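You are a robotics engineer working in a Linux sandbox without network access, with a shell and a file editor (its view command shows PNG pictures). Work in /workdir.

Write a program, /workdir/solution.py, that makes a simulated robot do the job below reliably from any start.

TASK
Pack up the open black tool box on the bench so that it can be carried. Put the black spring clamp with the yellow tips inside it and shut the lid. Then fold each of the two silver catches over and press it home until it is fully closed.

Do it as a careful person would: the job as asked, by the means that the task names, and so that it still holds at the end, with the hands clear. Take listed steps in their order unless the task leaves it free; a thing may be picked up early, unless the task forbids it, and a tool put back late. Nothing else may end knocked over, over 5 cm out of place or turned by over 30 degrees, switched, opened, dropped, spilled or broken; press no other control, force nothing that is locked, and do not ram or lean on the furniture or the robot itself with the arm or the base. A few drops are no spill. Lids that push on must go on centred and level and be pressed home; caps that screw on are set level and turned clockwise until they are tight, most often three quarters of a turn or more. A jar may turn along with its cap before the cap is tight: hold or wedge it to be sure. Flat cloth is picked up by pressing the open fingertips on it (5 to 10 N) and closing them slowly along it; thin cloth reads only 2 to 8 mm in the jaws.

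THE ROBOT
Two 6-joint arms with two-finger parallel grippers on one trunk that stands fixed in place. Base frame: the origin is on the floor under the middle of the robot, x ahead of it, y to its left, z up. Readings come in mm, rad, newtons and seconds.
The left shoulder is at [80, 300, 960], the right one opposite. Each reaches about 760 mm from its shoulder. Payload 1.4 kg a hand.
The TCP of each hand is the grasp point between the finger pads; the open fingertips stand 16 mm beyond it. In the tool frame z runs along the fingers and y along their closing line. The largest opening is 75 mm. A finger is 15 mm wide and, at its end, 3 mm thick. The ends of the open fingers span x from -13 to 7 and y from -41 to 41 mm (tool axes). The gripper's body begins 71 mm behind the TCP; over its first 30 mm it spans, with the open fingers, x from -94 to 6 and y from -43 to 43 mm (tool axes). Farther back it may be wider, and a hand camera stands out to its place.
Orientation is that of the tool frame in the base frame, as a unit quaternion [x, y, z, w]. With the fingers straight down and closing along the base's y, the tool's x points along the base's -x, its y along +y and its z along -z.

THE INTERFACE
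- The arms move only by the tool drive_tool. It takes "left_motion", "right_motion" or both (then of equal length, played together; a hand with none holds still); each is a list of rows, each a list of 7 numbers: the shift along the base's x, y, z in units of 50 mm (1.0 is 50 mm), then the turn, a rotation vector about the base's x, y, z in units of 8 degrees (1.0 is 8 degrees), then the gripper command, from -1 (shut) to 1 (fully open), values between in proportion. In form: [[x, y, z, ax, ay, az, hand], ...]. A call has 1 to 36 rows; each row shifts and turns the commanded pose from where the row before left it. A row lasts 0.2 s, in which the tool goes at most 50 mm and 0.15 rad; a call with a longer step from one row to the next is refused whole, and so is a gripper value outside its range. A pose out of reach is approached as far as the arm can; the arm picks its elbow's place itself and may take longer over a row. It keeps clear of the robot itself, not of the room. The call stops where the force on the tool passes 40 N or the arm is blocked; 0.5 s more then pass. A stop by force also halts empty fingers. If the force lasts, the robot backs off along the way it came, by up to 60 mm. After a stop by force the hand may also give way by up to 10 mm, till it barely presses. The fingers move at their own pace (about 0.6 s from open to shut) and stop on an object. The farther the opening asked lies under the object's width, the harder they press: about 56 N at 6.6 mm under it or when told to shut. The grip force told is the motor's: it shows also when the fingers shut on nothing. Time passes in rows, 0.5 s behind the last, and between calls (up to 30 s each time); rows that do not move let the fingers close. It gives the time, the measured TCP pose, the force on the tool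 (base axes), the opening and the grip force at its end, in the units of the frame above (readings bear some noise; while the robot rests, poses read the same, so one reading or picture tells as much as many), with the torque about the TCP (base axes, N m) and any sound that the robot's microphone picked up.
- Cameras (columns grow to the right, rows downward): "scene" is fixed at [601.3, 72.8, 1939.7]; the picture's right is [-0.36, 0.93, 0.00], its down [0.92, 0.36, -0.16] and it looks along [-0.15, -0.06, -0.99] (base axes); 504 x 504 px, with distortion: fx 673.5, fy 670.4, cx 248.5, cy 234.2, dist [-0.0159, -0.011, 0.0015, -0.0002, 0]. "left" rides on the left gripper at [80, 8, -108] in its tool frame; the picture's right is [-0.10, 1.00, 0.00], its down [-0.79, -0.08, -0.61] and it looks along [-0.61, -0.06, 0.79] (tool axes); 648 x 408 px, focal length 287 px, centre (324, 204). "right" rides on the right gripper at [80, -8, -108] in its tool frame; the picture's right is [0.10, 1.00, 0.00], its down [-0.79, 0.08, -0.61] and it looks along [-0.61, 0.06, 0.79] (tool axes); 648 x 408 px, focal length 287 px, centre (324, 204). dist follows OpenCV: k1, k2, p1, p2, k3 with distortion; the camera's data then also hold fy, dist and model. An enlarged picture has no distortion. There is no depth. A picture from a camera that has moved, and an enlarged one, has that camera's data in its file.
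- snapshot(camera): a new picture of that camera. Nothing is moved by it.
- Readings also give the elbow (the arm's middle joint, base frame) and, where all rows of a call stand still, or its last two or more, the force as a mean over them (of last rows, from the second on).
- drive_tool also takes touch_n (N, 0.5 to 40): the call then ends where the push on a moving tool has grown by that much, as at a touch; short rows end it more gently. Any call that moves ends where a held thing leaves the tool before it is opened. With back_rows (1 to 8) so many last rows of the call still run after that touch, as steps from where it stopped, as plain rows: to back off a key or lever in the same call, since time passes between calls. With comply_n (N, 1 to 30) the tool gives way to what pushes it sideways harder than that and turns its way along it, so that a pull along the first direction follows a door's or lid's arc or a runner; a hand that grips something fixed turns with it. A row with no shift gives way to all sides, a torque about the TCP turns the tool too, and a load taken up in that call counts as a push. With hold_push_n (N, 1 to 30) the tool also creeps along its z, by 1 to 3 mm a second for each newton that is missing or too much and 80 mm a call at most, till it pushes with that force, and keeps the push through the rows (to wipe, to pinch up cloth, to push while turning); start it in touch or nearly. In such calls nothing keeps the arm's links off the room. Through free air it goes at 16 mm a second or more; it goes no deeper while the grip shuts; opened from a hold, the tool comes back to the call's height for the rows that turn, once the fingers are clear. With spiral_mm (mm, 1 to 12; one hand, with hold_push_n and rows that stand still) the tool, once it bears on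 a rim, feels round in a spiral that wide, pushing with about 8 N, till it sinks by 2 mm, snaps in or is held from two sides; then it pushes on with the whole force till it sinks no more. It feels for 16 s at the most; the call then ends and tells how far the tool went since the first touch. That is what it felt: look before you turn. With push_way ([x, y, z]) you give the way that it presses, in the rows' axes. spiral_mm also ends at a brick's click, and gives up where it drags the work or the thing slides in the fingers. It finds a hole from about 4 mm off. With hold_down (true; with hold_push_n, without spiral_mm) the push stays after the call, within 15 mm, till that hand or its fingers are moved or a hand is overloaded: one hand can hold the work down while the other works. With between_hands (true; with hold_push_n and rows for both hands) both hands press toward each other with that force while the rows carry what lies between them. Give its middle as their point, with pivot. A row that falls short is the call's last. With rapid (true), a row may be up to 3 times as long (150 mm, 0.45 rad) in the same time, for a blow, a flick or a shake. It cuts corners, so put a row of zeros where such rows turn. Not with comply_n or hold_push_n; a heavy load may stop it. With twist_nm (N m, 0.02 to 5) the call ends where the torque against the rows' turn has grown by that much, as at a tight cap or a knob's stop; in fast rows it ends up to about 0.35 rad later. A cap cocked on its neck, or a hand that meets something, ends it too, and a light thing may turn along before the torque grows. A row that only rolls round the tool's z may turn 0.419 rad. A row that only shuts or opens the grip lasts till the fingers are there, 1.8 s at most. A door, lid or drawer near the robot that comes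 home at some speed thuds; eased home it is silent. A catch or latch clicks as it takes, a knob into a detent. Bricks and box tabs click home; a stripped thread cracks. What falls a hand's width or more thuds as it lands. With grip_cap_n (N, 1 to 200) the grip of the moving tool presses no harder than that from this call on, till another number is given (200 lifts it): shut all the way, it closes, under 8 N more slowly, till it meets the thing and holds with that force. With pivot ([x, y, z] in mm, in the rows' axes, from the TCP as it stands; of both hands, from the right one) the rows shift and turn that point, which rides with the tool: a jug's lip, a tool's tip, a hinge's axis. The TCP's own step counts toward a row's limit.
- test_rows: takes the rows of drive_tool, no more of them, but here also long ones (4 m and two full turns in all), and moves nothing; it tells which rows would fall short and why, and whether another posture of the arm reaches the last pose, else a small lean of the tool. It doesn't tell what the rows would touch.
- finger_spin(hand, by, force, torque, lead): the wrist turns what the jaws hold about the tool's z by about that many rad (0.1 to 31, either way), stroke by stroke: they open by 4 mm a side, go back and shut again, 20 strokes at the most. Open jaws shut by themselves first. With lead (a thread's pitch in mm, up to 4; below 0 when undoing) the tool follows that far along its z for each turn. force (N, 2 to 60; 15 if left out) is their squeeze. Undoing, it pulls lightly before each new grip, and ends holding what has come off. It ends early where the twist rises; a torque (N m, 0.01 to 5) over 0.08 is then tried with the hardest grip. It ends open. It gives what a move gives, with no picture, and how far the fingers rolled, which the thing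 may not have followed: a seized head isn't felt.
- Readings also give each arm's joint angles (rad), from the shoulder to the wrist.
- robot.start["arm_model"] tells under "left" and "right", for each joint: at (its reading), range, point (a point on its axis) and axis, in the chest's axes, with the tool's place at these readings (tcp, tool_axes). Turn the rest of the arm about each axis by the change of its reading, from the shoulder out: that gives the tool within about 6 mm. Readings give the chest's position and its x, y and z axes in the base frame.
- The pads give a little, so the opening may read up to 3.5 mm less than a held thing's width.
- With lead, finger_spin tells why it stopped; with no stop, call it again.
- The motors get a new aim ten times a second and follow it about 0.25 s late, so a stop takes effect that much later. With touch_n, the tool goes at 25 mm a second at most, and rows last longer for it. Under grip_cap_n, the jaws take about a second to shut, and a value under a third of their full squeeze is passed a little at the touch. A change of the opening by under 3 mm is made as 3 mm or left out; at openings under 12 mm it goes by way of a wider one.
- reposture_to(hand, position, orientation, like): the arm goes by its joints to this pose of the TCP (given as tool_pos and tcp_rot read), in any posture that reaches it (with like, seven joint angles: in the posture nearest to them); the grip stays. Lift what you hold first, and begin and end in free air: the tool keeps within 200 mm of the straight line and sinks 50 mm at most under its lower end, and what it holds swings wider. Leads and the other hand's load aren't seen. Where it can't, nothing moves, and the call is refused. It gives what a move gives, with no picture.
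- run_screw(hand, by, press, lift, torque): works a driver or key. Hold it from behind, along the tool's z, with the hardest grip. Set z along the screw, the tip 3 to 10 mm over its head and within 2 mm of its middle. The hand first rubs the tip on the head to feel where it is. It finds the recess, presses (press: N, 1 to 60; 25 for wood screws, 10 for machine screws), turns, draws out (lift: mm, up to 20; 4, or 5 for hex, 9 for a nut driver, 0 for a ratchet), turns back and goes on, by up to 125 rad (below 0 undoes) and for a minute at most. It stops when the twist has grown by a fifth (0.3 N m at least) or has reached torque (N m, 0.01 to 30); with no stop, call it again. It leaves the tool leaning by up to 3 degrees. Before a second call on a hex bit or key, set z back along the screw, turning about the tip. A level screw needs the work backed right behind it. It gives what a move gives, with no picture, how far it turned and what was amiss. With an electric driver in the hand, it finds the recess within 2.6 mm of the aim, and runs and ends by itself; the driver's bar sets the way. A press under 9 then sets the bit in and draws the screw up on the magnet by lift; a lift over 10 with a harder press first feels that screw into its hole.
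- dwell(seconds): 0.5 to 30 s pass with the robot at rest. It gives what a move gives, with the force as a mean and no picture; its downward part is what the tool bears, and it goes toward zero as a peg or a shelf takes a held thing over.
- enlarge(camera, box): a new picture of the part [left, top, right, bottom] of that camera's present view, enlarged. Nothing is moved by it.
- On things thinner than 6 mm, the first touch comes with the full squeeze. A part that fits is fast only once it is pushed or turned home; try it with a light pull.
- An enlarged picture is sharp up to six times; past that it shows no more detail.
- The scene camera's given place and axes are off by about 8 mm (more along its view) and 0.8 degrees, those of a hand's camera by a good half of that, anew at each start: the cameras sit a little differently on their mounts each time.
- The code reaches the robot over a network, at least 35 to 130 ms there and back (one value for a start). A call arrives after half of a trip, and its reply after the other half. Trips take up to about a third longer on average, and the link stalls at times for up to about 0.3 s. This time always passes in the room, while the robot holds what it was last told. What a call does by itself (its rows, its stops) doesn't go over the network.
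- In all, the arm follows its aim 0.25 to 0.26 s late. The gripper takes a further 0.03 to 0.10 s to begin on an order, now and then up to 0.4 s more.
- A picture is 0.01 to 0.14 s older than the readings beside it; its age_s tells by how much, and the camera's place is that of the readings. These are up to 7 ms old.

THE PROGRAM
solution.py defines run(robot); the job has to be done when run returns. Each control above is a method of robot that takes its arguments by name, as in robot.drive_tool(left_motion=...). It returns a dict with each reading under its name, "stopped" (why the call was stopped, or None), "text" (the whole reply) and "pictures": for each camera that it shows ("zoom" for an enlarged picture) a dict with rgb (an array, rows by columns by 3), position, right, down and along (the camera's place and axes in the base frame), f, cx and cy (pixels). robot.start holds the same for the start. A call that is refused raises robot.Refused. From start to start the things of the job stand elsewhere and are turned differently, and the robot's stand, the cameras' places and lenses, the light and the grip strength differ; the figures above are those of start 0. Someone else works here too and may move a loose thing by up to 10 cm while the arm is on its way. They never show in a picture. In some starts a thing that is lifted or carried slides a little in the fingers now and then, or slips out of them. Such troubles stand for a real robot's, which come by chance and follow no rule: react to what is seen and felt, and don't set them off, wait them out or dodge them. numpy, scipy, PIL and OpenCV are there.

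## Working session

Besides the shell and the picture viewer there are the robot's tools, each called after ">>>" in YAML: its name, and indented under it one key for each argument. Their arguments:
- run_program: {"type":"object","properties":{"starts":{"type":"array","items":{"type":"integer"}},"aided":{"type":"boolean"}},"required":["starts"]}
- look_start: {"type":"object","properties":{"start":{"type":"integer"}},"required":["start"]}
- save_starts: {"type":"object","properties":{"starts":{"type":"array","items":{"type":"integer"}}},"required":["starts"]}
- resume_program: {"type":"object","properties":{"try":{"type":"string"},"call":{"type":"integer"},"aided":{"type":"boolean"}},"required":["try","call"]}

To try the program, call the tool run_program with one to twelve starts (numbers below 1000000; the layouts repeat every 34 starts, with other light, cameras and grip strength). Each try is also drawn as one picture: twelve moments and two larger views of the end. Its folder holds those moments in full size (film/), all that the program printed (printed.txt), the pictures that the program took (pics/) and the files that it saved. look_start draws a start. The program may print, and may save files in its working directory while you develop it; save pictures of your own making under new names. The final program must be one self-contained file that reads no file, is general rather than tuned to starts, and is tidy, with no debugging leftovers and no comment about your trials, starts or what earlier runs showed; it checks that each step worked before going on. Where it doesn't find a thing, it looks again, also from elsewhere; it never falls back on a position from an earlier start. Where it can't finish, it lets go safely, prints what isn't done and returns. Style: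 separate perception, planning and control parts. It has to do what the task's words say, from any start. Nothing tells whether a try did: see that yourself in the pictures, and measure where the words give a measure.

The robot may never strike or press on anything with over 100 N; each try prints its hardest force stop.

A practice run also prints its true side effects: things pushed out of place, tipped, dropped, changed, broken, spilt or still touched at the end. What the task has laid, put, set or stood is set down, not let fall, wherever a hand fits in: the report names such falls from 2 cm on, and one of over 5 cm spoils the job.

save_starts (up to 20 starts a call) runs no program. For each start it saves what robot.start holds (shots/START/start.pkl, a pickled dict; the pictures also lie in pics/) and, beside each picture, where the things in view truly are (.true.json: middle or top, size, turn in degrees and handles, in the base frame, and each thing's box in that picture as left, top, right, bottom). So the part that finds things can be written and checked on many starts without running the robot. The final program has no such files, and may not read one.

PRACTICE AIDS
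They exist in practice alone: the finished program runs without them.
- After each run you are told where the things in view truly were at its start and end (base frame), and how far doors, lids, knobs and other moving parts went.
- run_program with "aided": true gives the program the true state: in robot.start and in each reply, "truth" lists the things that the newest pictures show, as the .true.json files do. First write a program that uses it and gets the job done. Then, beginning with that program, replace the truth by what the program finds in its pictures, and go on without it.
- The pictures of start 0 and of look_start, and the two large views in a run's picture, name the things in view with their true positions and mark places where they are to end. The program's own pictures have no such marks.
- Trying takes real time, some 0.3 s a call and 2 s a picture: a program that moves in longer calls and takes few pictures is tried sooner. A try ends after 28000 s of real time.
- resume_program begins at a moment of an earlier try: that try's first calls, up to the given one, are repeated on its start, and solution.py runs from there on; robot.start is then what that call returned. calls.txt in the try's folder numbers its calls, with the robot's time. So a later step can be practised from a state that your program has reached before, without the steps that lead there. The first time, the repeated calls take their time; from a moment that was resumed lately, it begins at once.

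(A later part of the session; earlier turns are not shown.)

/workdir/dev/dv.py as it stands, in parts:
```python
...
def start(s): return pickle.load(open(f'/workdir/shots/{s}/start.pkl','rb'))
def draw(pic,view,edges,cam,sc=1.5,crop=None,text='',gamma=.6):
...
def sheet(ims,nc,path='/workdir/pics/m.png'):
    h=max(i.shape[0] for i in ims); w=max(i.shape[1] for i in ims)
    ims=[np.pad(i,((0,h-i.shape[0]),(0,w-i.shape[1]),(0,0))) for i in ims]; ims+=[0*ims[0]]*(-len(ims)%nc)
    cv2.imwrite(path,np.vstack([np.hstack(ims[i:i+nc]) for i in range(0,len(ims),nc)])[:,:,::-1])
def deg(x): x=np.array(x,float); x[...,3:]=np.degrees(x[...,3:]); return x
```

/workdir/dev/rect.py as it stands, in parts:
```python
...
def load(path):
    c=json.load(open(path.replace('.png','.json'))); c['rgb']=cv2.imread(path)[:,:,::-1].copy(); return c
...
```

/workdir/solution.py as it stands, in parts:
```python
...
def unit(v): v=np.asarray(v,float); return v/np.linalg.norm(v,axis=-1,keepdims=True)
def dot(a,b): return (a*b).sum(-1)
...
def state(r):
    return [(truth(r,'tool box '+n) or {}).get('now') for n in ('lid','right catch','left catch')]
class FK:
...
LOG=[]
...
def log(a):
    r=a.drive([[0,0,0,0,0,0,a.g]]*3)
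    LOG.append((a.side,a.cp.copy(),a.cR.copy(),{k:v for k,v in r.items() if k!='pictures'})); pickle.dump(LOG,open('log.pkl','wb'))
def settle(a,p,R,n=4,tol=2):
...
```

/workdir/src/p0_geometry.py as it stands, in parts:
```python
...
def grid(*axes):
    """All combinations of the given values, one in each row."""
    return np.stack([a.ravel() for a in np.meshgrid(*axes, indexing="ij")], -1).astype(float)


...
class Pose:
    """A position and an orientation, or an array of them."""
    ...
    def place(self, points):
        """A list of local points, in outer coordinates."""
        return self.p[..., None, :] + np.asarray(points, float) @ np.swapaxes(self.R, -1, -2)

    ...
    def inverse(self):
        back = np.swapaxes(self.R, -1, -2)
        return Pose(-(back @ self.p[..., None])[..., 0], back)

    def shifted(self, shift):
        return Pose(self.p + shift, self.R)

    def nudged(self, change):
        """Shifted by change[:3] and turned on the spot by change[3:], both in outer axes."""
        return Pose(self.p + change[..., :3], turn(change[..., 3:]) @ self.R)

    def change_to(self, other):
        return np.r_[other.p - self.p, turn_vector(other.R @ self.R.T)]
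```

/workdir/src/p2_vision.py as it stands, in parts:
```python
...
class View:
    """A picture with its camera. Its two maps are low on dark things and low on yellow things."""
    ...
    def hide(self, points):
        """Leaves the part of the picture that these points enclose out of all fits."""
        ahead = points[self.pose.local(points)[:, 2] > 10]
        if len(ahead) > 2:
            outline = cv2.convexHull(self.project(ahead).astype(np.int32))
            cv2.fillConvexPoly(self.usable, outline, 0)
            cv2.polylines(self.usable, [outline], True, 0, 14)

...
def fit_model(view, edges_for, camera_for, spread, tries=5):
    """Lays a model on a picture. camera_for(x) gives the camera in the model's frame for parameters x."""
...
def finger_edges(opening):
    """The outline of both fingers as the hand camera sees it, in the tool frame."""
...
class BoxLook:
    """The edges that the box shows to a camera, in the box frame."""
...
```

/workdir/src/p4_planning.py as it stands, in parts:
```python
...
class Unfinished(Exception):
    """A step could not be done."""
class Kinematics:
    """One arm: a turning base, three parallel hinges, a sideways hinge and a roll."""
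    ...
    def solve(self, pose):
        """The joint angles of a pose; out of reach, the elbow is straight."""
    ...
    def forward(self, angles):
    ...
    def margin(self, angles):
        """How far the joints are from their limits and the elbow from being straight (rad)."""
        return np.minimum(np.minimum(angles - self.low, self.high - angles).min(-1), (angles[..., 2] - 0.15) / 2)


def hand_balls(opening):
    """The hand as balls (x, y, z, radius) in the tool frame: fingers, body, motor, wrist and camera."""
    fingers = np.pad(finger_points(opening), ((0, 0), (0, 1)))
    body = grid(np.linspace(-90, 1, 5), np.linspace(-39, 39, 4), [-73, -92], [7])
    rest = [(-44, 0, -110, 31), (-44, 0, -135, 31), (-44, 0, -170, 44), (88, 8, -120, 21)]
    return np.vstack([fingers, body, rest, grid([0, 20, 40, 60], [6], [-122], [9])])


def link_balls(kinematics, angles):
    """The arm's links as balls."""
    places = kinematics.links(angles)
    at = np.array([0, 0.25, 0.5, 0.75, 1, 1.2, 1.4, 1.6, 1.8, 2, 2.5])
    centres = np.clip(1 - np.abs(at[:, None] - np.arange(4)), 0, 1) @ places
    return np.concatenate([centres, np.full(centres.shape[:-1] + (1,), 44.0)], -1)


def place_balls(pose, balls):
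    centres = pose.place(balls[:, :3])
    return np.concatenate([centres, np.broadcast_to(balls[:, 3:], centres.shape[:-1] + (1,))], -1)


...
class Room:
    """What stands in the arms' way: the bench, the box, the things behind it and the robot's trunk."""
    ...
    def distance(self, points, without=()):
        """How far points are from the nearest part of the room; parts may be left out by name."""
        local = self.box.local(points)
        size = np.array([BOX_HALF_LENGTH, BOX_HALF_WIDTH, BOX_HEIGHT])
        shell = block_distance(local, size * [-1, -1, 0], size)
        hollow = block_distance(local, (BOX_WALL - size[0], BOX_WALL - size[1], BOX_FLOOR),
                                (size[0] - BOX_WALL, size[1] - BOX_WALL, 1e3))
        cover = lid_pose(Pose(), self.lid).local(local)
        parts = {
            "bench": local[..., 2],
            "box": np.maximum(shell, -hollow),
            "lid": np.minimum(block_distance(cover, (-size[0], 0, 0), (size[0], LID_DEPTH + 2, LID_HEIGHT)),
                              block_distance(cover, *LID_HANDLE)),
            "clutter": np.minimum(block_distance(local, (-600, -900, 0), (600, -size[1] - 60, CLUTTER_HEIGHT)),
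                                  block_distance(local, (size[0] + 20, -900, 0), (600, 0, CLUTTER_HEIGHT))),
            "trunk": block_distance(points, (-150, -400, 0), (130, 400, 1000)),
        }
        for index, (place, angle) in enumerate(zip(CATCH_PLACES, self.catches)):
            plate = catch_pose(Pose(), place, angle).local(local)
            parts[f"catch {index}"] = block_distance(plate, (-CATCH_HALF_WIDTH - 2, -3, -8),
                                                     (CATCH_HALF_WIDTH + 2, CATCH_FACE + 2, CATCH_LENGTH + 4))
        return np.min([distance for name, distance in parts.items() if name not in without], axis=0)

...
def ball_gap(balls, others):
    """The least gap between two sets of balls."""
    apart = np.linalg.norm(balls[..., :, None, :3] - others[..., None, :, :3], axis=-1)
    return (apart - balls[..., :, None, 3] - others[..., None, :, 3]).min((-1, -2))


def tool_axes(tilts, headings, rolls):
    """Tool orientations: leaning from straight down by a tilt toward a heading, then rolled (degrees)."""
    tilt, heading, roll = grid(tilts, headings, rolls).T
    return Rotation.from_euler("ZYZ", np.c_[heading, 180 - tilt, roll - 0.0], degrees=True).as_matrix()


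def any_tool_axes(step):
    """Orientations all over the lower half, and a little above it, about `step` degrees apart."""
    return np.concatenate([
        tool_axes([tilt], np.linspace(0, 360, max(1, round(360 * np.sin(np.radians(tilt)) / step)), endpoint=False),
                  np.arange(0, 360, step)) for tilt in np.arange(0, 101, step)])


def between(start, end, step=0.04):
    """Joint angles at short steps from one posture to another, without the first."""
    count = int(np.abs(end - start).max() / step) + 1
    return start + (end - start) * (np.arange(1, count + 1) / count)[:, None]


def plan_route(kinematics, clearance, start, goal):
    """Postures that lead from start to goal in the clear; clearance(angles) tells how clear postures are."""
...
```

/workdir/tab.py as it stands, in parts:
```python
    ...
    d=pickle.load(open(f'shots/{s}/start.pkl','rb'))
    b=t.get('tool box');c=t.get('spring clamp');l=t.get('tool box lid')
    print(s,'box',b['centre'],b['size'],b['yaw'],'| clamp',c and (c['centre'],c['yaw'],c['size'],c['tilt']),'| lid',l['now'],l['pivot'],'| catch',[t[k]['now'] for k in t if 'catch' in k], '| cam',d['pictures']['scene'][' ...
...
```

```bash
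cd /workdir; python3 - <<'E'
p=open('/workdir/src/p4_planning.py').read()
p=p.replace("at = np.array([0, 0.25, 0.5, 0.75, 1, 1.2,","at = np.array([0.5, 0.75, 1, 1.2,")
p=p.replace("(130, 400, 1000)","(130, 400, 930)").replace("roll - 0.0","roll")
open('/workdir/src/p4_planning.py','w').write(p)
E
cat > src/p6_control.py <<'E'


# ================================================================================ control

class Arm:
    """One arm: `pose` is where it reads itself to be, `aim` where it has been told to be."""

    def __init__(self, start, side):
        self.side, self.kinematics = side, Kinematics(start, side)
        self.read(start)
        self.aim, self.grip = self.pose, FULL_OPENING
        self.mount = self.pose.inverse() @ View(start["pictures"][side]).pose
        self.load = np.zeros((0, 4))

    def read(self, reply):
        axes = Rotation.from_quat(reply[f"{self.side}_tcp_rot"]).as_matrix()
        self.pose = Pose(reply[f"{self.side}_tool_pos"], axes)
        self.angles = self.kinematics.solve(self.pose)
        self.opening = reply[f"{self.side}_grip_width"]
        self.force = np.array(reply[f"{self.side}_force"])

    def balls(self, angles, opening=None):
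        """The arm, its hand and its load as balls, in the given postures."""
        hand = np.vstack([hand_balls(max(self.opening, self.grip) if opening is None else opening), self.load])
        return np.concatenate([place_balls(self.kinematics.forward(angles), hand),
                               link_balls(self.kinematics, angles)], -2)

    def row(self, first, last):
        change = first.change_to(last)
        return [*map(float, change[:3] / 50), *map(float, np.degrees(change[3:]) / 8), 2 * self.grip / FULL_OPENING - 1]


def pace(paths, speed):
    """Cuts equally long lists of poses into rows of at most `speed` mm; gives the poses at the rows' ends."""
    changes = np.array([[a.change_to(b) for a, b in zip(path, path[1:])] for path in paths])
    sizes = np.maximum(np.linalg.norm(changes[..., :3], axis=-1), 300 * np.linalg.norm(changes[..., 3:], axis=-1))
    ends = np.r_[0, np.cumsum(sizes.max(0) + 1e-6)]
    times = np.interp(np.linspace(0, ends[-1], int(ends[-1] / speed) + 2)[1:], ends, np.arange(len(ends)))
    legs = np.minimum(times.astype(int), len(ends) - 2)
    return [[path[leg].nudged(change[leg] * (time - leg)) for leg, time in zip(legs, times)]
            for path, change in zip(paths, changes)]


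class Rig:
    """Both arms, and what has been heard."""

    def __init__(self, robot):
        self.robot = robot
        self.left, self.right = self.arms = Arm(robot.start, "left"), Arm(robot.start, "right")
        self.room = None
        self.clicks = 0

    def other(self, arm):
        return self.right if arm is self.left else self.left

    def clearance(self, arm, angles, without=(), opening=None):
        """How clear of the room and of the other arm these postures are."""
        balls, other = arm.balls(angles, opening), self.other(arm)
        return np.minimum(self.room.clearance(balls, without), ball_gap(balls[..., ::3, :], other.balls(other.angles)[::-3]) - 20)

    def drive(self, ways, speed, **options):
        """Takes the arms' aims through lists of poses at `speed` mm a row; tells what stopped them, if anything."""
        steps = dict(zip(ways, pace([[arm.aim, *way] for arm, way in ways.items()], speed)))
        while all(steps.values()):
            motion = {f"{arm.side}_motion": [arm.row(a, b) for a, b in zip([arm.aim, *poses], poses[:36])]
                      for arm, poses in steps.items()}
            reply = self.robot.drive_tool(**motion, **options)
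            self.clicks += reply["text"].count("click")
            for arm in self.arms:
                arm.read(reply)
            for arm, poses in steps.items():
                arm.aim = arm.pose if reply["stopped"] else poses[:36][-1]
                del poses[:36]
            if reply["stopped"]:
                return reply["stopped"]
        return None

    def set_grip(self, arm, opening, **options):
        arm.grip = float(opening)
        self.drive({arm: [arm.aim]}, 10, **options)

    def travel(self, arm, goal, speed=35):
        """Goes to a pose along a free route."""
        solver = arm.kinematics
        route = [solver.solve(arm.aim)]
        route += plan_route(solver, lambda angles: self.clearance(arm, angles), route[0], solver.solve(goal))
        for first, last in zip(route, route[1:]):
            stopped = self.drive({arm: list(solver.forward(between(first, last)))}, speed)
            if stopped:
                raise Unfinished(f"the {arm.side} arm was stopped on its way: {stopped}")

    def settle(self, arm, goal, tolerance=2.0, tries=4):
        """Makes up for the joints' friction and sag."""
        for _ in range(tries):
            error = arm.pose.change_to(goal)
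            if np.linalg.norm(error[:3]) < tolerance:
                break
            self.drive({arm: [arm.aim.nudged(error)]}, 15)
E
cat > build.sh <<'E'
#!/bin/bash
# usage: build.sh [extra dev files appended]
cd /workdir; cat src/p*.py "$@" > solution.py; python3 -c "import ast;ast.parse(open('solution.py').read())"
E
chmod +x build.sh
cat > dev/e5.py <<'E'

import pickle
np.set_printoptions(precision=1,suppress=True,linewidth=200)
def truth(r,name):
    for t in r.get('truth',[]):
        if t['name']==name: return t
def look_pose(rig, arm, target, distance, way, up=-0.3):
    axes = any_tool_axes(12); sight = arm.mount.R @ unit((0, up, 1)); ways = axes @ sight
    poses = Pose(target - distance * ways - axes @ arm.mount.p, axes); q = arm.kinematics.solve(poses)
    ok = (arm.kinematics.margin(q) > .12) & (dot(ways, unit(way)) > .7)
    q, poses, ways = q[ok], poses[ok], ways[ok]
    if not ok.any(): return None
    score = dot(ways, unit(way)) - .02*np.linalg.norm(q-arm.angles,axis=1) - 10*(rig.clearance(arm,q)<35)
    return poses[np.argmax(score)] if score.max()>0 else None
def run(robot):
    rig=Rig(robot); L,R=rig.arms; LOG=[]
    box=Pose((*truth(robot.start,'tool box')['centre'][:2],860.)); rig.room=Room(box)
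    clamp=np.array(truth(robot.start,'spring clamp')['centre'])
    def snap(arm,tag):
        r=robot.snapshot(camera=arm.side if arm else 'scene')
        LOG.append(dict(tag=tag,side=arm.side if arm else 'scene',pic=r['pictures'][arm.side if arm else 'scene'],pose=(arm.pose.p,arm.pose.R) if arm else None,q=arm.angles if arm else None,
            aim=(arm.aim.p,arm.aim.R) if arm else None,w=arm.opening if arm else None,truth=r.get('truth')))
        if arm: print(tag,arm.side,arm.pose.p,np.degrees(arm.angles),arm.aim.change_to(arm.pose)*[1,1,1,57,57,57],arm.force)
    rig.drive({a:[a.aim.shifted((-20,0,130))] for a in rig.arms},30)
    snap(L,'up'); snap(R,'up')
    def visit(arm,tag,*a,**k):
        p=look_pose(rig,arm,*a,**k)
        if p is None: print('no pose',tag); return
        rig.travel(arm,p); snap(arm,tag)
    visit(L,'far',box.at((0,80,100)),450,(.3,-1,-.6)); snap(None,'scene')
    visit(L,'front',box.at((0,104,100)),300,(.3,-1,-.3))
    visit(L,'near catch',box.at((-112,120,90)),200,(.3,-1,-.6))
    visit(L,'far catch',box.at((112,120,90)),220,(.6,-1,-.6))
    visit(L,'clamp',clamp,230,(.3,0,-1),up=0.)
    visit(L,'clamp2',clamp,200,(1,-.3,-1),up=0.)
    visit(L,'clamp3',clamp,200,(0,-1,-1),up=0.)
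    visit(L,'inside',box.at((0,0,20)),330,(.4,-.3,-1))
    visit(L,'end',box.at((-200,0,120)),280,(1,-.8,-.3))
    visit(L,'far',box.at((0,80,100)),450,(.3,-1,-.6))
    visit(R,'back',box.at((-100,-150,200)),350,(.5,1,-.4))
    visit(R,'end',box.at((-200,-100,180)),250,(1,.5,-.3))
    visit(R,'back2',box.at((-100,-150,200)),260,(.2,1,-.2))
    pickle.dump((robot.start,LOG),open('log.pkl','wb'))
E
./build.sh dev/e5.py
cat > dev/fake.py <<'E'
# kinematic stand-in for the robot: catches crashes and planning failures offline
import sys,pickle,json,numpy as np,time
from scipy.spatial.transform import Rotation as Ro
class Fake:
    class Refused(Exception): pass
    def __init__(s,n):
        s.start=pickle.load(open(f'/workdir/shots/{n}/start.pkl','rb'))
        s.start['truth']=json.load(open(f'/workdir/shots/{n}/pics/000_scene.true.json'))['things']; s.r=dict(s.start); s.r['stopped']=None; s.r['text']=''; s.rows=0
    def drive_tool(s,left_motion=None,right_motion=None,**k):
        for side,m in (('left',left_motion),('right',right_motion)):
            if m is None: continue
            assert len(m)<=36; s.rows+=len(m)
            for x in m:
                assert np.linalg.norm(x[:3])<=1 and np.linalg.norm(x[3:6])*np.radians(8)<=.15 and abs(x[6])<=1,x
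                s.r[side+'_tool_pos']=np.array(s.r[side+'_tool_pos'])+50*np.array(x[:3])
                s.r[side+'_tcp_rot']=(Ro.from_rotvec(np.radians(8)*np.array(x[3:6]))*Ro.from_quat(s.r[side+'_tcp_rot'])).as_quat()
                s.r[side+'_grip_width']=(x[6]+1)*37.5
        return dict(s.r)
    def snapshot(s,camera): return dict(s.r)
if __name__=='__main__':
    ns={}; exec(open('/workdir/solution.py').read(),ns)
    for n in sys.argv[1:]:
        t=time.time(); f=Fake(int(n)); ns['run'](f); print('rows',f.rows,time.time()-t)
E
cd /tmp; python3 /workdir/dev/fake.py 0 1 2>&1 | tail -40
```

```text
up left [ 376.9  302.9 1015.2] [  0.3  20.7  58.2 101.1  -0.3  -0.3] [0. 0. 0. 0. 0. 0.] [ 0.4  1.8 -0.4]
up right [ 286.  -302.4 1014. ] [-0.3 -0.2 83.2 96.8  0.3  0.2] [ 0.  0.  0. -0. -0. -0.] [ 0.1 -0.9  0.1]
far left [ 445.6  336.9 1132.8] [  17.8    6.9   56.8   92.8   43.1 -105.5] [0. 0. 0. 0. 0. 0.] [ 0.4  1.8 -0.4]
front left [ 519.7  273.  1023.8] [ 11.7  28.4  56.3  80.   58.8 -84.3] [0. 0. 0. 0. 0. 0.] [ 0.4  1.8 -0.4]
near catch left [ 451.8  173.4 1019. ] [ -9.2  24.8  53.5  88.3  33.7 -54.7] [0. 0. 0. 0. 0. 0.] [ 0.4  1.8 -0.4]
far catch left [ 634.2  188.  1016.2] [ -5.8  46.7  26.2  68.1  30.6 -56.2] [ 0.  0.  0.  0.  0. -0.] [ 0.4  1.8 -0.4]
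clamp left [582.1 244.  961.3] [10.5 47.2 48.5 69.2 46.1 86.5] [ 0.  0.  0. -0. -0. -0.] [ 0.4  1.8 -0.4]
clamp2 left [583.6 229.5 928.2] [ 5.9 49.5 43.8 70.1 32.5 70.9] [ 0.  0.  0. -0. -0. -0.] [ 0.4  1.8 -0.4]
clamp3 left [601.2 268.1 928.6] [-12.6  49.7  37.8  74.4 -16.  -79.9] [ 0.  0.  0.  0.  0. -0.] [ 0.4  1.8 -0.4]
inside left [ 469.7   45.9 1054.3] [-44.8  25.1  55.1  72.5 -24.5 -81.2] [ 0.  0.  0.  0. -0. -0.] [ 0.4  1.8 -0.4]
end left [ 251.6   91.3 1043.7] [-68.6 -33.2 118.3  42.3 -34.5 -12.6] [ 0.  0.  0.  0. -0. -0.] [ 0.4  1.8 -0.4]
far left [ 445.6  336.9 1132.8] [  17.8    6.9   56.8   92.8   43.1 -105.5] [ 0.  0.  0.  0. -0.  0.] [ 0.4  1.8 -0.4]
back right [ 348.8 -298.8 1153.7] [-19.6 -26.4  88.9  77.6 -49.3 102.2] [ 0.  0.  0. -0.  0. -0.] [ 0.1 -0.9  0.1]
end right [ 280.9 -155.1 1096.1] [ 13.4 -40.1 110.8  52.5 -24.1 -33. ] [0. 0. 0. 0. 0. 0.] [ 0.1 -0.9  0.1]
back2 right [ 430.4 -252.4 1116.3] [-11.3  10.6  58.9  94.7 -58.7  83.6] [ 0.  0.  0. -0.  0. -0.] [ 0.1 -0.9  0.1]
rows 182 1.4707698822021484
up left [ 376.8  302.6 1014.9] [  0.2  20.8  58.3 101.1  -0.5  -0.3] [0. 0. 0. 0. 0. 0.] [ 0.2 -0.2  0.7]
up right [ 270.4 -375.  1014.6] [-16.6  -0.6  83.7  97.5  -0.4  17. ] [0. 0. 0. 0. 0. 0.] [-0.2  0.7 -0.3]
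far left [ 409.6  236.  1143.5] [ -1.5  -9.2  73.5  78.9  33.3 -96.2] [ 0.  0.  0.  0. -0. -0.] [ 0.2 -0.2  0.7]
front left [ 448.9  161.  1031.4] [-10.   -7.4 105.4  31.4  38.  -74.8] [ 0.  0.  0.  0. -0. -0.] [ 0.2 -0.2  0.7]
near catch left [ 365.3   72.7 1004.7] [-39.6 -12.7 110.8  34.3   7.  -66.4] [ 0.  0.  0.  0. -0. -0.] [ 0.2 -0.2  0.7]
far catch left [568.2  90.3 998.2] [-21.7  18.   92.2  11.3  17.1 -94.2] [ 0.  0.  0. -0. -0. -0.] [ 0.2 -0.2  0.7]
clamp left [490.8 122.2 962.9] [-6.2 33.  65.  70.5 34.4 85.8] [0. 0. 0. 0. 0. 0.] [ 0.2 -0.2  0.7]
clamp2 left [481.5 130.9 925. ] [-10.   45.7  45.   84.9  23.6  41. ] [ 0.  0.  0.  0. -0.  0.] [ 0.2 -0.2  0.7]
clamp3 left [497.2 173.7 912.1] [-16.8  42.3  47.4  81.5   8.2 -42.5] [ 0.  0.  0. -0. -0.  0.] [ 0.2 -0.2  0.7]
inside left [ 420.5  -53.4 1054.8] [-58.   43.1  25.4  90.4 -29.9 -67.7] [ 0. -0.  0. -0.  0.  0.] [ 0.2 -0.2  0.7]
end left [ 182.   -33.5 1026.8] [-96.8  13.   91.7  58.4 -71.2 -11.7] [ 0. -0.  0. -0.  0. -0.] [ 0.2 -0.2  0.7]
far left [ 409.6  236.  1143.5] [ -1.5  -9.2  73.5  78.9  33.3 -96.2] [ 0. -0.  0. -0.  0.  0.] [ 0.2 -0.2  0.7]
no pose back
end right [ 234.3 -238.  1117. ] [  1.8 -40.6  93.2  83.8 -22.4   9.8] [ 0.  0.  0. -0.  0. -0.] [-0.2  0.7 -0.3]
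back2 right [ 338.7 -340.4 1090.1] [-39.3 -11.6  93.7  94.8 -72.  110.7] [ 0.  0.  0. -0.  0. -0.] [-0.2  0.7 -0.3]
rows 160 2.4961917400360107
```

```bash
cd /workdir; sed -i 's/a.aim.shifted((-20,0,130))/a.aim.shifted((-20,0,60)),a.aim.nudged(np.array([-20,0,130,0,-.25,0]))/' dev/e5.py; ./build.sh dev/e5.py
```

```text
(no output)
```

>>> run_program:
  starts: [0,1,5,9]
  aided: true

```text
start 0: the program ran to its end; ended at 49 s after 35 calls; force stops 0; side effects: none; picture: runs/010_start0/film.png
truly, at the start (base frame, mm): spring clamp middle [617.0, 238.0, 873.0], turned -115.0 degrees; tool box middle [570.0, 15.0, 921.0], turned 180.0 degrees; tool box lid middle [570.0, -159.0, 1079.0], turned to 105.0 degrees (shut 0.0, open 105.0); tool box left catch middle [682.0, 155.0, 939.0], turned to 100.0 degrees (shut 0.0, open 100.0); tool box right catch middle [458.0, 155.0, 939.0], turned to 100.0 degrees (shut 0.0, open 100.0); a tuning peg middle [483.0, -315.0, 939.0], turned to -0.0 degrees (shut -180.0, open 180.0); microfibre cloth middle [415.0, -457.0, 863.0], its own corners [[487.0, -537.0, 863.0], [494.0, -390.0, 866.0], [347.0, -380.0, 866.0], [340.0, -527.0, 864.0]], 100% lying open; low e tuning peg middle [483.0, -365.0, 939.0], turned to -180.0 degrees (shut -180.0, open 180.0); b tuning peg middle [597.0, -315.0, 939.0], turned to -90.0 degrees (shut -180.0, open 180.0); top e tuning peg middle [597.0, -365.0, 939.0], turned to 0.0 degrees (shut -180.0, open 180.0); cork neck rest middle [540.0, -530.0, 893.0], turned 90.0 degrees; marker pen middle [730.0, 200.0, 869.0], turned 90.0 degrees
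truly, at the end (base frame, mm): spring clamp middle [617.0, 238.0, 873.0], turned -115.0 degrees; tool box middle [570.0, 15.0, 921.0], turned 180.0 degrees; tool box lid middle [570.0, -159.0, 1079.0], turned to 105.0 degrees (shut 0.0, open 105.0); tool box left catch middle [682.0, 155.0, 939.0], turned to 100.0 degrees (shut 0.0, open 100.0); tool box right catch middle [458.0, 155.0, 939.0], turned to 100.0 degrees (shut 0.0, open 100.0); a tuning peg middle [483.0, -315.0, 939.0], turned to -0.0 degrees (shut -180.0, open 180.0); low e tuning peg middle [483.0, -365.0, 939.0], turned to -180.0 degrees (shut -180.0, open 180.0); b tuning peg middle [597.0, -315.0, 939.0], turned to -90.0 degrees (shut -180.0, open 180.0); top e tuning peg middle [597.0, -365.0, 939.0], turned to 0.0 degrees (shut -180.0, open 180.0); microfibre cloth middle [415.0, -457.0, 863.0], its own corners [[487.0, -537.0, 863.0], [494.0, -390.0, 866.0], [347.0, -380.0, 866.0], [340.0, -527.0, 864.0]], 100% lying open; marker pen middle [730.0, 200.0, 869.0], turned 90.0 degrees
truly, parts that move: tool box lid turns from 0 (shut) to 105 (open) degrees: 105 at the start, 105 to 105 on the way, 105 at the end; tool box left catch turns from 0 (shut) to 100 (open) degrees: 100 at the start, 100 to 100 on the way, 100 at the end; tool box right catch turns from 0 (shut) to 100 (open) degrees: 100 at the start, 100 to 100 on the way, 100 at the end; a tuning peg turns from -180 (shut) to 180 (open) degrees: -0 at the start, -0 to -0 on the way, -0 at the end; low e tuning peg turns from -180 (shut) to 180 (open) degrees: -180 at the start, -180 to -180 on the way, -180 at the end; b tuning peg turns from -180 (shut) to 180 (open) degrees: -90 at the start, -90 to -90 on the way, -90 at the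 end; top e tuning peg turns from -180 (shut) to 180 (open) degrees: 0 at the start, 0 to 0 on the way, 0 at the end; d tuning peg turns from -180 (shut) to 180 (open) degrees: 90 at the start, 90 to 90 on the way, 90 at the end
up left [ 377.1  302.4 1009.1] [ 0.2  7.2 75.7 83.5 -0.4 -0.3] [ 0.2 -0.5 -6.1  0.1  0.8 -0. ] [ 0.5  1.1 -1.4]
up right [ 287.5 -302.8 1010.6] [ -0.4 -12.5  94.1  84.5   0.4   0.2] [ 1.5 -0.4 -3.4 -0.1  0.5 -0.1] [4.  0.8 1.3]
far left [ 446.4  336.9 1128.9] [  17.6    6.7   57.8   91.8   42.7 -104.9] [ 0.8  0.  -3.9  0.1  0.3  0.4] [-2.2 -2.3 -3.9]
front left [ 520.4  274.6 1027.6] [ 11.7  27.9  56.   79.8  58.2 -83.7] [ 0.7  1.6  3.8  0.6 -0.4  0.5] [1.6 2.6 1.6]
near catch left [ 453.3  171.9 1015.6] [ -9.1  25.2  53.7  87.8  34.2 -54.7] [ 1.5 -1.5 -3.4 -0.5  0.3 -0.1] [ 9.2 -0.2  3. ]
far catch left [ 632.3  185.5 1020.2] [ -6.   46.5  25.8  68.7  30.8 -56. ] [-1.9 -2.5  4.  -0.3  0.  -0.2] [ 6.8 -0.6  3.2]
clamp left [582.7 243.6 966.8] [10.4 46.9 47.5 70.1 45.7 86.1] [ 0.6 -0.4  5.5  0.6 -0.6 -0.3] [5.5 0.9 1.2]
clamp2 left [583.2 231.  934.1] [ 6.2 49.  43.7 70.6 32.7 71. ] [-0.4  1.5  5.9 -0.2 -0.2  0.2] [-9.3 -1.2 -2.1]
clamp3 left [603.  268.4 934.4] [-12.4  48.9  37.9  74.  -15.4 -79.9] [ 1.8  0.3  5.8 -0.8 -0.9  0.1] [1.9 0.3 1.2]
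inside left [ 472.6   44.4 1047.2] [-44.5  26.   55.1  72.1 -23.9 -81.6] [ 2.9 -1.5 -7.1  0.2  0.7 -0.3] [ 7.  -7.4  4.4]
end left [ 252.8   89.9 1044.6] [-68.2 -32.8 117.8  42.3 -33.8 -13.2] [ 1.2 -1.4  0.9  0.2  0.1 -0.5] [ 1.7 -2.   3.1]
far left [ 443.1  337.4 1132.4] [  17.8    6.1   57.7   92.3   42.7 -105.2] [-2.5  0.5 -0.4  0.3 -0.   0.4] [-6.  -4.6 -7.6]
back right [ 350.  -299.5 1148.5] [-19.3 -25.6  88.9  78.  -48.7 102. ] [ 1.2 -0.7 -5.2  0.1  1.4 -0.3] [ 0.4  3.  -2.6]
end right [ 280.3 -156.5 1096.6] [ 12.7 -40.  110.5  53.1 -25.  -32.3] [-0.6 -1.4  0.5 -0.   0.1  0.4] [ 2.4 -1.9  3.5]
back2 right [ 428.1 -251.6 1116.4] [-11.   10.1  59.1  94.8 -58.   83.4] [-2.3  0.8  0.1 -0.6  0.2  0. ] [-4.8  5.  -5.6]

start 1: the program ran to its end; ended at 43 s after 37 calls; force stops 0; side effects: none; picture: runs/010_start1/film.png
truly, at the start (base frame, mm): spring clamp middle [520.0, 127.0, 872.0], turned 126.0 degrees; tool box middle [520.0, -85.0, 921.0], turned 180.0 degrees; tool box lid middle [520.0, -259.0, 1079.0], turned to 105.0 degrees (shut 0.0, open 105.0); tool box left catch middle [632.0, 55.0, 939.0], turned to 100.0 degrees (shut 0.0, open 100.0); tool box right catch middle [408.0, 55.0, 939.0], turned to 100.0 degrees (shut 0.0, open 100.0); d tuning peg middle [433.0, -365.0, 939.0], turned to 90.0 degrees (shut -180.0, open 180.0); low e tuning peg middle [433.0, -465.0, 939.0], turned to -180.0 degrees (shut -180.0, open 180.0); microfibre cloth middle [365.0, -557.0, 863.0], its own corners [[437.0, -637.0, 863.0], [444.0, -490.0, 866.0], [297.0, -480.0, 866.0], [290.0, -627.0, 864.0]], 100% lying open; g tuning peg middle [547.0, -365.0, 939.0], turned to 0.0 degrees (shut -180.0, open 180.0); b tuning peg middle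 [547.0, -415.0, 939.0], turned to -90.0 degrees (shut -180.0, open 180.0); top e tuning peg middle [547.0, -465.0, 939.0], turned to 0.0 degrees (shut -180.0, open 180.0); cork neck rest middle [490.0, -630.0, 893.0], turned 90.0 degrees; marker pen middle [680.0, 100.0, 869.0], turned 90.0 degrees
truly, at the end (base frame, mm): spring clamp middle [519.0, 129.0, 872.0], turned 121.0 degrees; tool box middle [520.0, -85.0, 921.0], turned 180.0 degrees; tool box lid middle [520.0, -259.0, 1079.0], turned to 105.0 degrees (shut 0.0, open 105.0); tool box left catch middle [632.0, 55.0, 939.0], turned to 100.0 degrees (shut 0.0, open 100.0); tool box right catch middle [408.0, 55.0, 939.0], turned to 100.0 degrees (shut 0.0, open 100.0); d tuning peg middle [433.0, -365.0, 939.0], turned to 90.0 degrees (shut -180.0, open 180.0); a tuning peg middle [433.0, -415.0, 939.0], turned to -0.0 degrees (shut -180.0, open 180.0); low e tuning peg middle [433.0, -465.0, 939.0], turned to -180.0 degrees (shut -180.0, open 180.0); g tuning peg middle [547.0, -365.0, 939.0], turned to 0.0 degrees (shut -180.0, open 180.0); b tuning peg middle [547.0, -415.0, 939.0], turned to -90.0 degrees (shut -180.0, open 180.0); top e tuning peg middle [547.0, -465.0, 939.0], turned to 0.0 degrees (shut -180.0, open 180.0); microfibre cloth middle [365.0, -557.0, 863.0], its own corners [[437.0, -637.0, 863.0], [444.0, -490.0, 866.0], [297.0, -480.0, 866.0], [290.0, -627.0, 864.0]], 100% lying open; marker pen middle [680.0, 100.0, 869.0], turned 90.0 degrees
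truly, parts that move: tool box lid turns from 0 (shut) to 105 (open) degrees: 105 at the start, 105 to 105 on the way, 105 at the end; tool box left catch turns from 0 (shut) to 100 (open) degrees: 100 at the start, 100 to 100 on the way, 100 at the end; tool box right catch turns from 0 (shut) to 100 (open) degrees: 100 at the start, 100 to 100 on the way, 100 at the end; d tuning peg turns from -180 (shut) to 180 (open) degrees: 90 at the start, 90 to 90 on the way, 90 at the end; low e tuning peg turns from -180 (shut) to 180 (open) degrees: -180 at the start, -180 to -180 on the way, -180 at the end; g tuning peg turns from -180 (shut) to 180 (open) degrees: 0 at the start, 0 to 0 on the way, 0 at the end; b tuning peg turns from -180 (shut) to 180 (open) degrees: -90 at the start, -90 to -90 on the way, -90 at the end; top e tuning peg turns from -180 (shut) to 180 (open) degrees: 0 at the start, 0 to 0 on the way, 0 at the end
up left [ 377.7  302.9 1008.7] [ 0.2  7.3 75.7 83.4 -0.5 -0.3] [ 0.9  0.3 -6.2  0.1  0.7  0.1] [-0.8  1.3 -3.1]
up right [ 271.5 -374.6 1009.9] [-19.4 -12.7  94.4  85.5  -5.   19. ] [ 1.1  0.4 -4.7 -0.   0.2 -0.3] [-2.6  2.5 -4.3]
far left [ 396.8  239.  1128.3] [ -1.1 -10.4  76.2  78.4  33.3 -84.4] [ 0.3  1.2 -4.2  0.1  1.   0.3] [-1.3 -1.3 -3.2]
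front left [ 464.4  158.4 1054.1] [ -9.6  12.   68.2  68.3  37.4 -56.8] [-2.5  3.6 -1.1  0.6  0.2  0.1] [1.5 1.1 0.9]
near catch left [ 401.8   75.1 1020.1] [-25.2  16.8  65.3  74.8  29.2 -37. ] [ 0.3  1.   1.8 -0.6 -0.2 -0.3] [-3.1  1.8 -2.3]
far catch left [ 578.7   88.6 1017.2] [-18.5  33.8  48.6  54.2  22.9 -45.5] [-5.6 -0.2  1.7 -0.4  0.6 -0.4] [-12.2   3.2  -5.6]
clamp left [491.5 121.4 957.4] [-6.5 33.4 65.2 69.9 33.7 85.6] [ 0.7 -0.8 -5.5  0.7 -0.2 -0.3] [ 2.  -1.   0.2]
clamp2 left [480.8 131.2 928.9] [-9.9 44.8 45.7 84.6 24.  41.5] [-0.7  0.3  3.9 -0.4 -0.1  0.6] [-3.2  1.   0.2]
clamp3 left [495.7 174.1 911.7] [-16.7  42.   47.9  81.4   8.6 -42.2] [-1.5  0.4 -0.4 -0.4  0.3  0.5] [-9.9  2.6 -2.8]
inside left [ 419.3  -53.5 1056.6] [-57.9  42.8  25.3  90.5 -29.2 -67.3] [-1.2 -0.1  1.8 -0.8  0.3  0.1] [-2.9  6.6 -2.3]
end left [ 187.2  -38.1 1025.8] [-95.5  14.4  89.4  60.  -69.1 -14. ] [ 5.2 -4.6 -1.   2.9  1.5 -0.1] [-2.7 -8.1  0.7]
far left [ 416.5  232.8 1140.9] [ -2.9  -6.7  71.   80.3  31.3 -97.4] [ 6.9 -3.2 -2.6  2.2  0.7 -1. ] [4.2 0.4 3.3]
no pose back
end right [ 232.7 -238.8 1113.1] [  1.7 -40.5  93.6  84.4 -22.4  10.2] [-1.6 -0.8 -3.9 -0.3  1.   0.1] [ 0.5  2.9 -1. ]
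back2 right [ 339.9 -341.4 1092.2] [-39.1 -12.2  93.4  93.5 -71.4 109.1] [ 1.2 -1.   2.1 -0.8 -0.1 -0.3] [1.4 0.4 1.2]

start 5: the program ran to its end; ended at 48 s after 37 calls; force stops 0; side effects: none; picture: runs/010_start5/film.png
truly, at the start (base frame, mm): spring clamp middle [552.0, 118.0, 872.0], turned 143.0 degrees; tool box middle [520.0, -85.0, 921.0], turned 180.0 degrees; tool box lid middle [520.0, -259.0, 1079.0], turned to 105.0 degrees (shut 0.0, open 105.0); tool box left catch middle [632.0, 55.0, 939.0], turned to 100.0 degrees (shut 0.0, open 100.0); tool box right catch middle [408.0, 55.0, 939.0], turned to 100.0 degrees (shut 0.0, open 100.0); microfibre cloth middle [365.0, -557.0, 863.0], its own corners [[437.0, -637.0, 863.0], [444.0, -490.0, 866.0], [297.0, -480.0, 866.0], [290.0, -627.0, 864.0]], 100% lying open; plectrum middle [329.0, -689.0, 861.0], turned -130.0 degrees; cork neck rest middle [490.0, -630.0, 893.0], turned 90.0 degrees; marker pen middle [680.0, 100.0, 869.0], turned 90.0 degrees
truly, at the end (base frame, mm): spring clamp middle [552.0, 118.0, 872.0], turned 143.0 degrees; tool box middle [520.0, -85.0, 921.0], turned 180.0 degrees; tool box lid middle [520.0, -259.0, 1079.0], turned to 105.0 degrees (shut 0.0, open 105.0); tool box left catch middle [632.0, 55.0, 939.0], turned to 100.0 degrees (shut 0.0, open 100.0); tool box right catch middle [408.0, 55.0, 939.0], turned to 100.0 degrees (shut 0.0, open 100.0); microfibre cloth middle [365.0, -557.0, 863.0], its own corners [[437.0, -637.0, 863.0], [444.0, -490.0, 866.0], [297.0, -480.0, 866.0], [290.0, -627.0, 864.0]], 100% lying open; cork neck rest middle [490.0, -630.0, 893.0], turned 90.0 degrees; marker pen middle [680.0, 100.0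, 869.0], turned 90.0 degrees; plectrum middle [329.0, -689.0, 861.0], turned -130.0 degrees
truly, parts that move: tool box lid turns from 0 (shut) to 105 (open) degrees: 105 at the start, 105 to 105 on the way, 105 at the end; tool box left catch turns from 0 (shut) to 100 (open) degrees: 100 at the start, 100 to 100 on the way, 100 at the end; tool box right catch turns from 0 (shut) to 100 (open) degrees: 100 at the start, 100 to 100 on the way, 100 at the end; d tuning peg turns from -180 (shut) to 180 (open) degrees: 90 at the start, 90 to 90 on the way, 90 at the end; a tuning peg turns from -180 (shut) to 180 (open) degrees: -0 at the start, -0 to -0 on the way, -0 at the end; g tuning peg turns from -180 (shut) to 180 (open) degrees: 0 at the start, 0 to 0 on the way, 0 at the end; b tuning peg turns from -180 (shut) to 180 (open) degrees: -90 at the start, -90 to -90 on the way, -90 at the end; top e tuning peg turns from -180 (shut) to 180 (open) degrees: 0 at the start, 0 to 0 on the way, 0 at the end
up left [ 375.   302.9 1016.5] [ 0.3  7.  74.2 85.3 -0.4 -0.3] [-0.5  0.3 -2.1  0.1  0.7  0.1] [-3.7  0.4 -4.1]
up right [ 273.6 -375.3 1011.6] [-19.4 -12.5  93.9  85.5  -4.8  19. ] [ 1.   0.1 -2.4 -0.   0.4 -0.3] [-2.3  0.6 -4.4]
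far left [ 396.6  237.  1128.3] [ -1.8 -10.1  75.7  78.7  32.5 -83.8] [ 0.1  0.7 -5.5  0.4  1.4  0.5] [ 1.  -0.4  0.6]
front left [ 467.2  155.2 1058.6] [-10.1  12.3  67.   68.3  37.1 -56.2] [-0.6  1.3  2.3  0.5 -0.3  0.2] [3.8 0.5 2.7]
near catch left [ 402.8   73.7 1020.8] [-25.5  17.3  64.5  75.3  28.7 -37.2] [-0.1  0.3  2.1 -0.1 -0.4 -0.5] [-5.9  3.1 -5.8]
far catch left [ 577.8   87.5 1015.3] [-18.8  33.9  48.8  54.2  22.3 -45.1] [-7.5 -0.6 -1.2 -0.1  0.9  0. ] [-9.3  2.1 -3.4]
clamp left [521.3 113.2 966. ] [-7.  40.3 52.2 75.  33.8 86.2] [-0.9 -1.1  4.   0.4 -0.8 -0.3] [-1.3  0.   0.8]
clamp2 left [501.4 122.5 915.5] [-21.4  48.   36.8  83.7  -4.2  21.7] [ 0.1 -0.1  3.2 -0.4 -0.3  0.6] [-9.7  2.8 -3.4]
clamp3 left [550.9 159.2 926.5] [-22.2  49.8  33.3  85.3  -4.4 -73.9] [ 0.6  0.7  3.8 -0.4 -0.3  0.3] [-8.   3.6 -1.9]
inside left [ 418.   -54.2 1056.4] [-58.2  41.7  27.5  89.  -29.6 -67.8] [-2.5  0.9  1.8 -0.7 -0.1 -0.4] [-3.5  6.3 -3.2]
end left [ 190.4  -39.6 1027.6] [-95.1  14.5  89.3  58.7 -70.2 -13.4] [ 8.3 -4.7 -0.1  0.9  0.7  0.9] [-2.2 -7.7  1.5]
far left [ 417.1  232.1 1141.4] [ -2.9  -7.5  72.2  78.4  31.5 -95. ] [ 7.9 -2.3 -3.2  0.8  0.5  0.4] [ 2.  -0.8  0.9]
no pose back
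end right [ 234.8 -239.8 1111.3] [  0.8 -39.9  93.7  84.4 -23.1  10.8] [-1.2 -0.9 -6.9 -0.1  1.4  0.1] [-1.1 -2.5 -4.4]
back2 right [ 317.3 -324.5 1070.4] [-41.1 -49.9 137.1  28.5 -75.8  84.8] [ 0.2 -0.6  0.3  0.1  0.2  0.1] [ 1.4  0.8 -0.8]

start 9: the program ran to its end; ended at 49 s after 35 calls; force stops 0; side effects: none; picture: runs/010_start9/film.png
truly, at the start (base frame, mm): spring clamp middle [591.0, 222.0, 872.0], turned 124.0 degrees; tool box middle [570.0, 15.0, 921.0], turned 180.0 degrees; tool box lid middle [570.0, -159.0, 1079.0], turned to 105.0 degrees (shut 0.0, open 105.0); tool box left catch middle [682.0, 155.0, 939.0], turned to 100.0 degrees (shut 0.0, open 100.0); tool box right catch middle [458.0, 155.0, 939.0], turned to 100.0 degrees (shut 0.0, open 100.0); microfibre cloth middle [415.0, -457.0, 863.0], its own corners [[487.0, -537.0, 863.0], [494.0, -390.0, 866.0], [347.0, -380.0, 866.0], [340.0, -527.0, 864.0]], 100% lying open; low e tuning peg middle [483.0, -365.0, 939.0], turned to -180.0 degrees (shut -180.0, open 180.0); plectrum middle [379.0, -589.0, 861.0], turned -130.0 degrees; top e tuning peg middle [597.0, -365.0, 939.0], turned to 0.0 degrees (shut -180.0, open 180.0); cork neck rest middle [540.0, -530.0, 893.0], turned 90.0 degrees; plectrum middle [411.0, -628.0, 861.0], turned 160.0 degrees; marker pen middle [730.0, 200.0, 869.0], turned 90.0 degrees; label printer plug middle [700.0, -130.0, 872.0], turned 90.0 degrees
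truly, at the end (base frame, mm): spring clamp middle [591.0, 222.0, 872.0], turned 124.0 degrees; tool box middle [570.0, 15.0, 921.0], turned 180.0 degrees; tool box lid middle [570.0, -159.0, 1079.0], turned to 105.0 degrees (shut 0.0, open 105.0); tool box left catch middle [682.0, 155.0, 939.0], turned to 100.0 degrees (shut 0.0, open 100.0); tool box right catch middle [458.0, 155.0, 939.0], turned to 100.0 degrees (shut 0.0, open 100.0); low e tuning peg middle [483.0, -365.0, 939.0], turned to -180.0 degrees (shut -180.0, open 180.0); top e tuning peg middle [597.0, -365.0, 939.0], turned to 0.0 degrees (shut -180.0, open 180.0); microfibre cloth middle [415.0, -457.0, 863.0], its own corners [[487.0, -537.0, 863.0], [494.0, -390.0, 866.0], [347.0, -380.0, 866.0], [340.0, -527.0, 864.0]], 100% lying open; cork neck rest middle [540.0, -530.0, 893.0], turned 90.0 degrees; label printer plug middle [700.0, -130.0, 872.0], turned 90.0 degrees; marker pen middle [730.0, 200.0, 869.0], turned 90.0 degrees; plectrum middle [379.0, -589.0, 861.0], turned -130.0 degrees
truly, parts that move: tool box lid turns from 0 (shut) to 105 (open) degrees: 105 at the start, 105 to 105 on the way, 105 at the end; tool box left catch turns from 0 (shut) to 100 (open) degrees: 100 at the start, 100 to 100 on the way, 100 at the end; tool box right catch turns from 0 (shut) to 100 (open) degrees: 100 at the start, 100 to 100 on the way, 100 at the end; low e tuning peg turns from -180 (shut) to 180 (open) degrees: -180 at the start, -180 to -180 on the way, -180 at the end; top e tuning peg turns from -180 (shut) to 180 (open) degrees: 0 at the start, 0 to 0 on the way, 0 at the end; a tuning peg turns from -180 (shut) to 180 (open) degrees: -0 at the start, -0 to -0 on the way, -0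 at the end; d tuning peg turns from -180 (shut) to 180 (open) degrees: 90 at the start, 90 to 90 on the way, 90 at the end; g tuning peg turns from -180 (shut) to 180 (open) degrees: 0 at the start, 0 to 0 on the way, 0 at the end
up left [ 374.1  302.5 1017.6] [ 0.2  7.6 73.3 86.4 -0.4 -0.1] [ 0.4 -0.2 -4.6  0.1  0.8  0.1] [1.8 0.3 0. ]
up right [ 287.6 -298.5 1011.1] [  0.4 -12.5  94.   84.6   0.    0.2] [ 1.8  0.2 -3.  -0.3  0.4 -0.1] [-0.7  0.1 -1.3]
far left [ 446.7  337.7 1130.1] [  17.5    6.9   57.2   92.1   42.3 -104.9] [-0.2  0.6 -2.9  0.5  0.4  0.5] [-4.3 -3.8 -5.9]
front left [ 519.5  275.7 1025.7] [ 11.9  27.9  56.3  79.9  58.2 -84. ] [-1.3  2.6  2.4  0.6 -0.2  0.4] [3.3 1.  2.4]
near catch left [ 453.4  173.9 1012.5] [ -8.9  25.8  53.6  88.2  34.4 -55.5] [ 0.8  0.1 -5.7 -0.4  0.7 -0.5] [-1.5  1.  -2.7]
far catch left [ 632.9  186.1 1022.9] [ -5.9  46.6  25.1  69.   30.9 -56. ] [-2.3 -2.4  7.  -0.3 -0.2 -0.2] [-7.6  0.9 -2.9]
clamp left [555.7 226.  953.1] [ 8.8 39.9 62.7 61.5 45.1 88.4] [ 0.4 -1.2 -7.   0.5  0.6 -0.2] [ 4.8  1.5 -0.1]
clamp2 left [563.6 212.1 933.6] [ 4.3 40.8 59.  62.6 32.1 85.1] [-0.9  0.8  3.  -0.2  0.   0.2] [-10.   -1.8  -1.3]
clamp3 left [589.1 264.1 926.8] [ -9.1  53.   27.5  87.2  -1.6 -86.6] [-0.3  1.   4.3 -0.4 -0.4  0.4] [-13.    2.   -3.5]
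inside left [ 472.8   44.9 1048.8] [-44.4  26.   54.7  72.5 -23.7 -81.8] [ 1.9 -0.8 -5.9  0.2  0.8 -0.5] [-0.2  2.  -2.3]
end left [ 252.1   91.3 1043.6] [-68.4 -32.9 118.   42.5 -34.2 -13.1] [-0.5 -0.8 -0.   0.5  0.1 -0.3] [ 2.5 -1.1  3.7]
far left [ 445.3  338.3 1133.1] [  17.9    6.8   56.9   92.6   42.8 -105.4] [-1.6  1.2  0.1  0.3 -0.   0.3] [-5.8 -4.3 -6.2]
back right [ 347.7 -297.8 1149.3] [-19.1 -26.8  89.8  77.1 -48.6 101.3] [ 0.6 -0.7 -4.4  0.1  0.8 -0.4] [ 0.5  3.6 -3. ]
end right [ 282.  -155.8 1098.9] [ 13.1 -39.6 109.8  53.2 -24.3 -32.8] [-0.3 -0.6  0.8 -0.1  0.1 -0. ] [ 2.3 -2.1  2.7]
back2 right [ 428.2 -250.9 1116.9] [-10.9   9.7  59.5  94.  -57.8  82.3] [-1.2  0.3 -1.2 -0.6  0.3 -0.4] [-5.3  3.9 -4.1]
```

```bash
cd /workdir/dev; cat >> dv.py <<'E'
def loadlog(d):
    st,LOG=pickle.load(open(f'/workdir/runs/{d}/log.pkl','rb')); return st,LOG
def tr(e,name):
    for t in e['truth'] or []:
        if t['name']==name: return t
def true_box(st): return Pose((*tr(st,'tool box')['centre'][:2],860.))
def mounts(st,LOG):
    M={}
    for side in ('left','right'):
        fs=[]
        for e in LOG:
            if e['side']==side and e['w']>70:
                v=View(e['pic']); m=Pose(*e['pose']).inverse()@v.pose; ed=finger_edges(e['w'])
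                fs.append(fit_model(v,lambda c:ed,m.nudged,[4,4,4,.007,.007,.007]))
        if fs:
            best=sorted(fs,key=lambda f:-f.support)[:3]; M[side]=(m.nudged(np.mean([f.x for f in best],0)),fs)
    return M
def hide_hand(v,hand,w):
    for side in (-1,1):
        P=np.array([(x,side*(w/2+t*k),z) for z,low,t in FINGER for x in (low,7) for k in (0,1)]); v.hide(hand.place(P))
    v.hide(hand.place(grid([-96,7],[-55,55],[-64,-100])))
E
cat > t.py <<'E'
from dv import *
import sys
st,LOG=loadlog(sys.argv[1]); box=true_box(st); M=mounts(st,LOG)
for f in M['left'][1][:6]: print(deg(f.x),round(f.support,2))
ims=[]
for e in LOG:
    if e['side']=='scene' or e['tag'] in ('up','clamp','clamp2'): continue
    hand=Pose(*e['pose']); m=M[e['side']][0]; v=View(e['pic'],hand@m); hide_hand(v,hand,e['w'])
    look=BoxLook(v,105,(100,100)); cf=lambda x: box.inverse()@hand.nudged(x)@m
    f=fit_model(v,look,cf,[8,8,8,.05,.05,.05]); print(e['side'],e['tag'],deg(f.x),round(f.support,2),f.count)
    ims.append(draw(e['pic'],v,look(cf(f.x)),cf(f.x),1.,None,e['tag']))
sheet(ims[:9],3)
E
python3 t.py 010_start0
```

```text
[ 4.2  0.7  0.1  0.2  0.2 -0.1] 0.94
[ 4.3  1.3  0.3 -0.   0.2 -0. ] 0.77
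[ 4.2  1.1  0.5 -0.   0.1  0. ] 0.62
[ 4.3  1.4 -0.4  0.1  0.1 -0.1] 0.92
[ 4.2  1.4  0.6  0.2  0.1 -0.1] 0.85
[ 4.2  0.7 -0.1  0.1  0.1 -0. ] 0.73
left far [-7.9 14.   0.   0.3 -0.5  0.9] 0.77 245
left front [-4.9 10.  -2.8  0.7 -0.1  0.7] 0.7 252
left near catch [-3.2 11.2  1.8  0.  -0.9  0.5] 0.71 192
left far catch [-4.9  6.4  0.8 -0.9 -0.7  1.2] 0.78 153
left clamp3 [ 0.6 -0.5  0.5 -0.4 -0.3 -0.2] 0.7 18
left inside [-7.2 -1.2 12.9  0.1 -1.6  1. ] 0.89 91
left end [-16.3   6.1   3.7  -2.4  -1.1   1.4] 0.77 144
left far [-6.2 14.2 -1.4  0.2 -0.6  1.1] 0.79 247
right back [-6.5 -4.6  4.9  0.7  0.4 -0.8] 0.52 239
right end [-5.2  5.7  2.5  2.3 -1.2 -5.8] 0.75 223
right back2 [-5.1 -9.  11.8 -2.6  0.8 -0.2] 0.6 158
```

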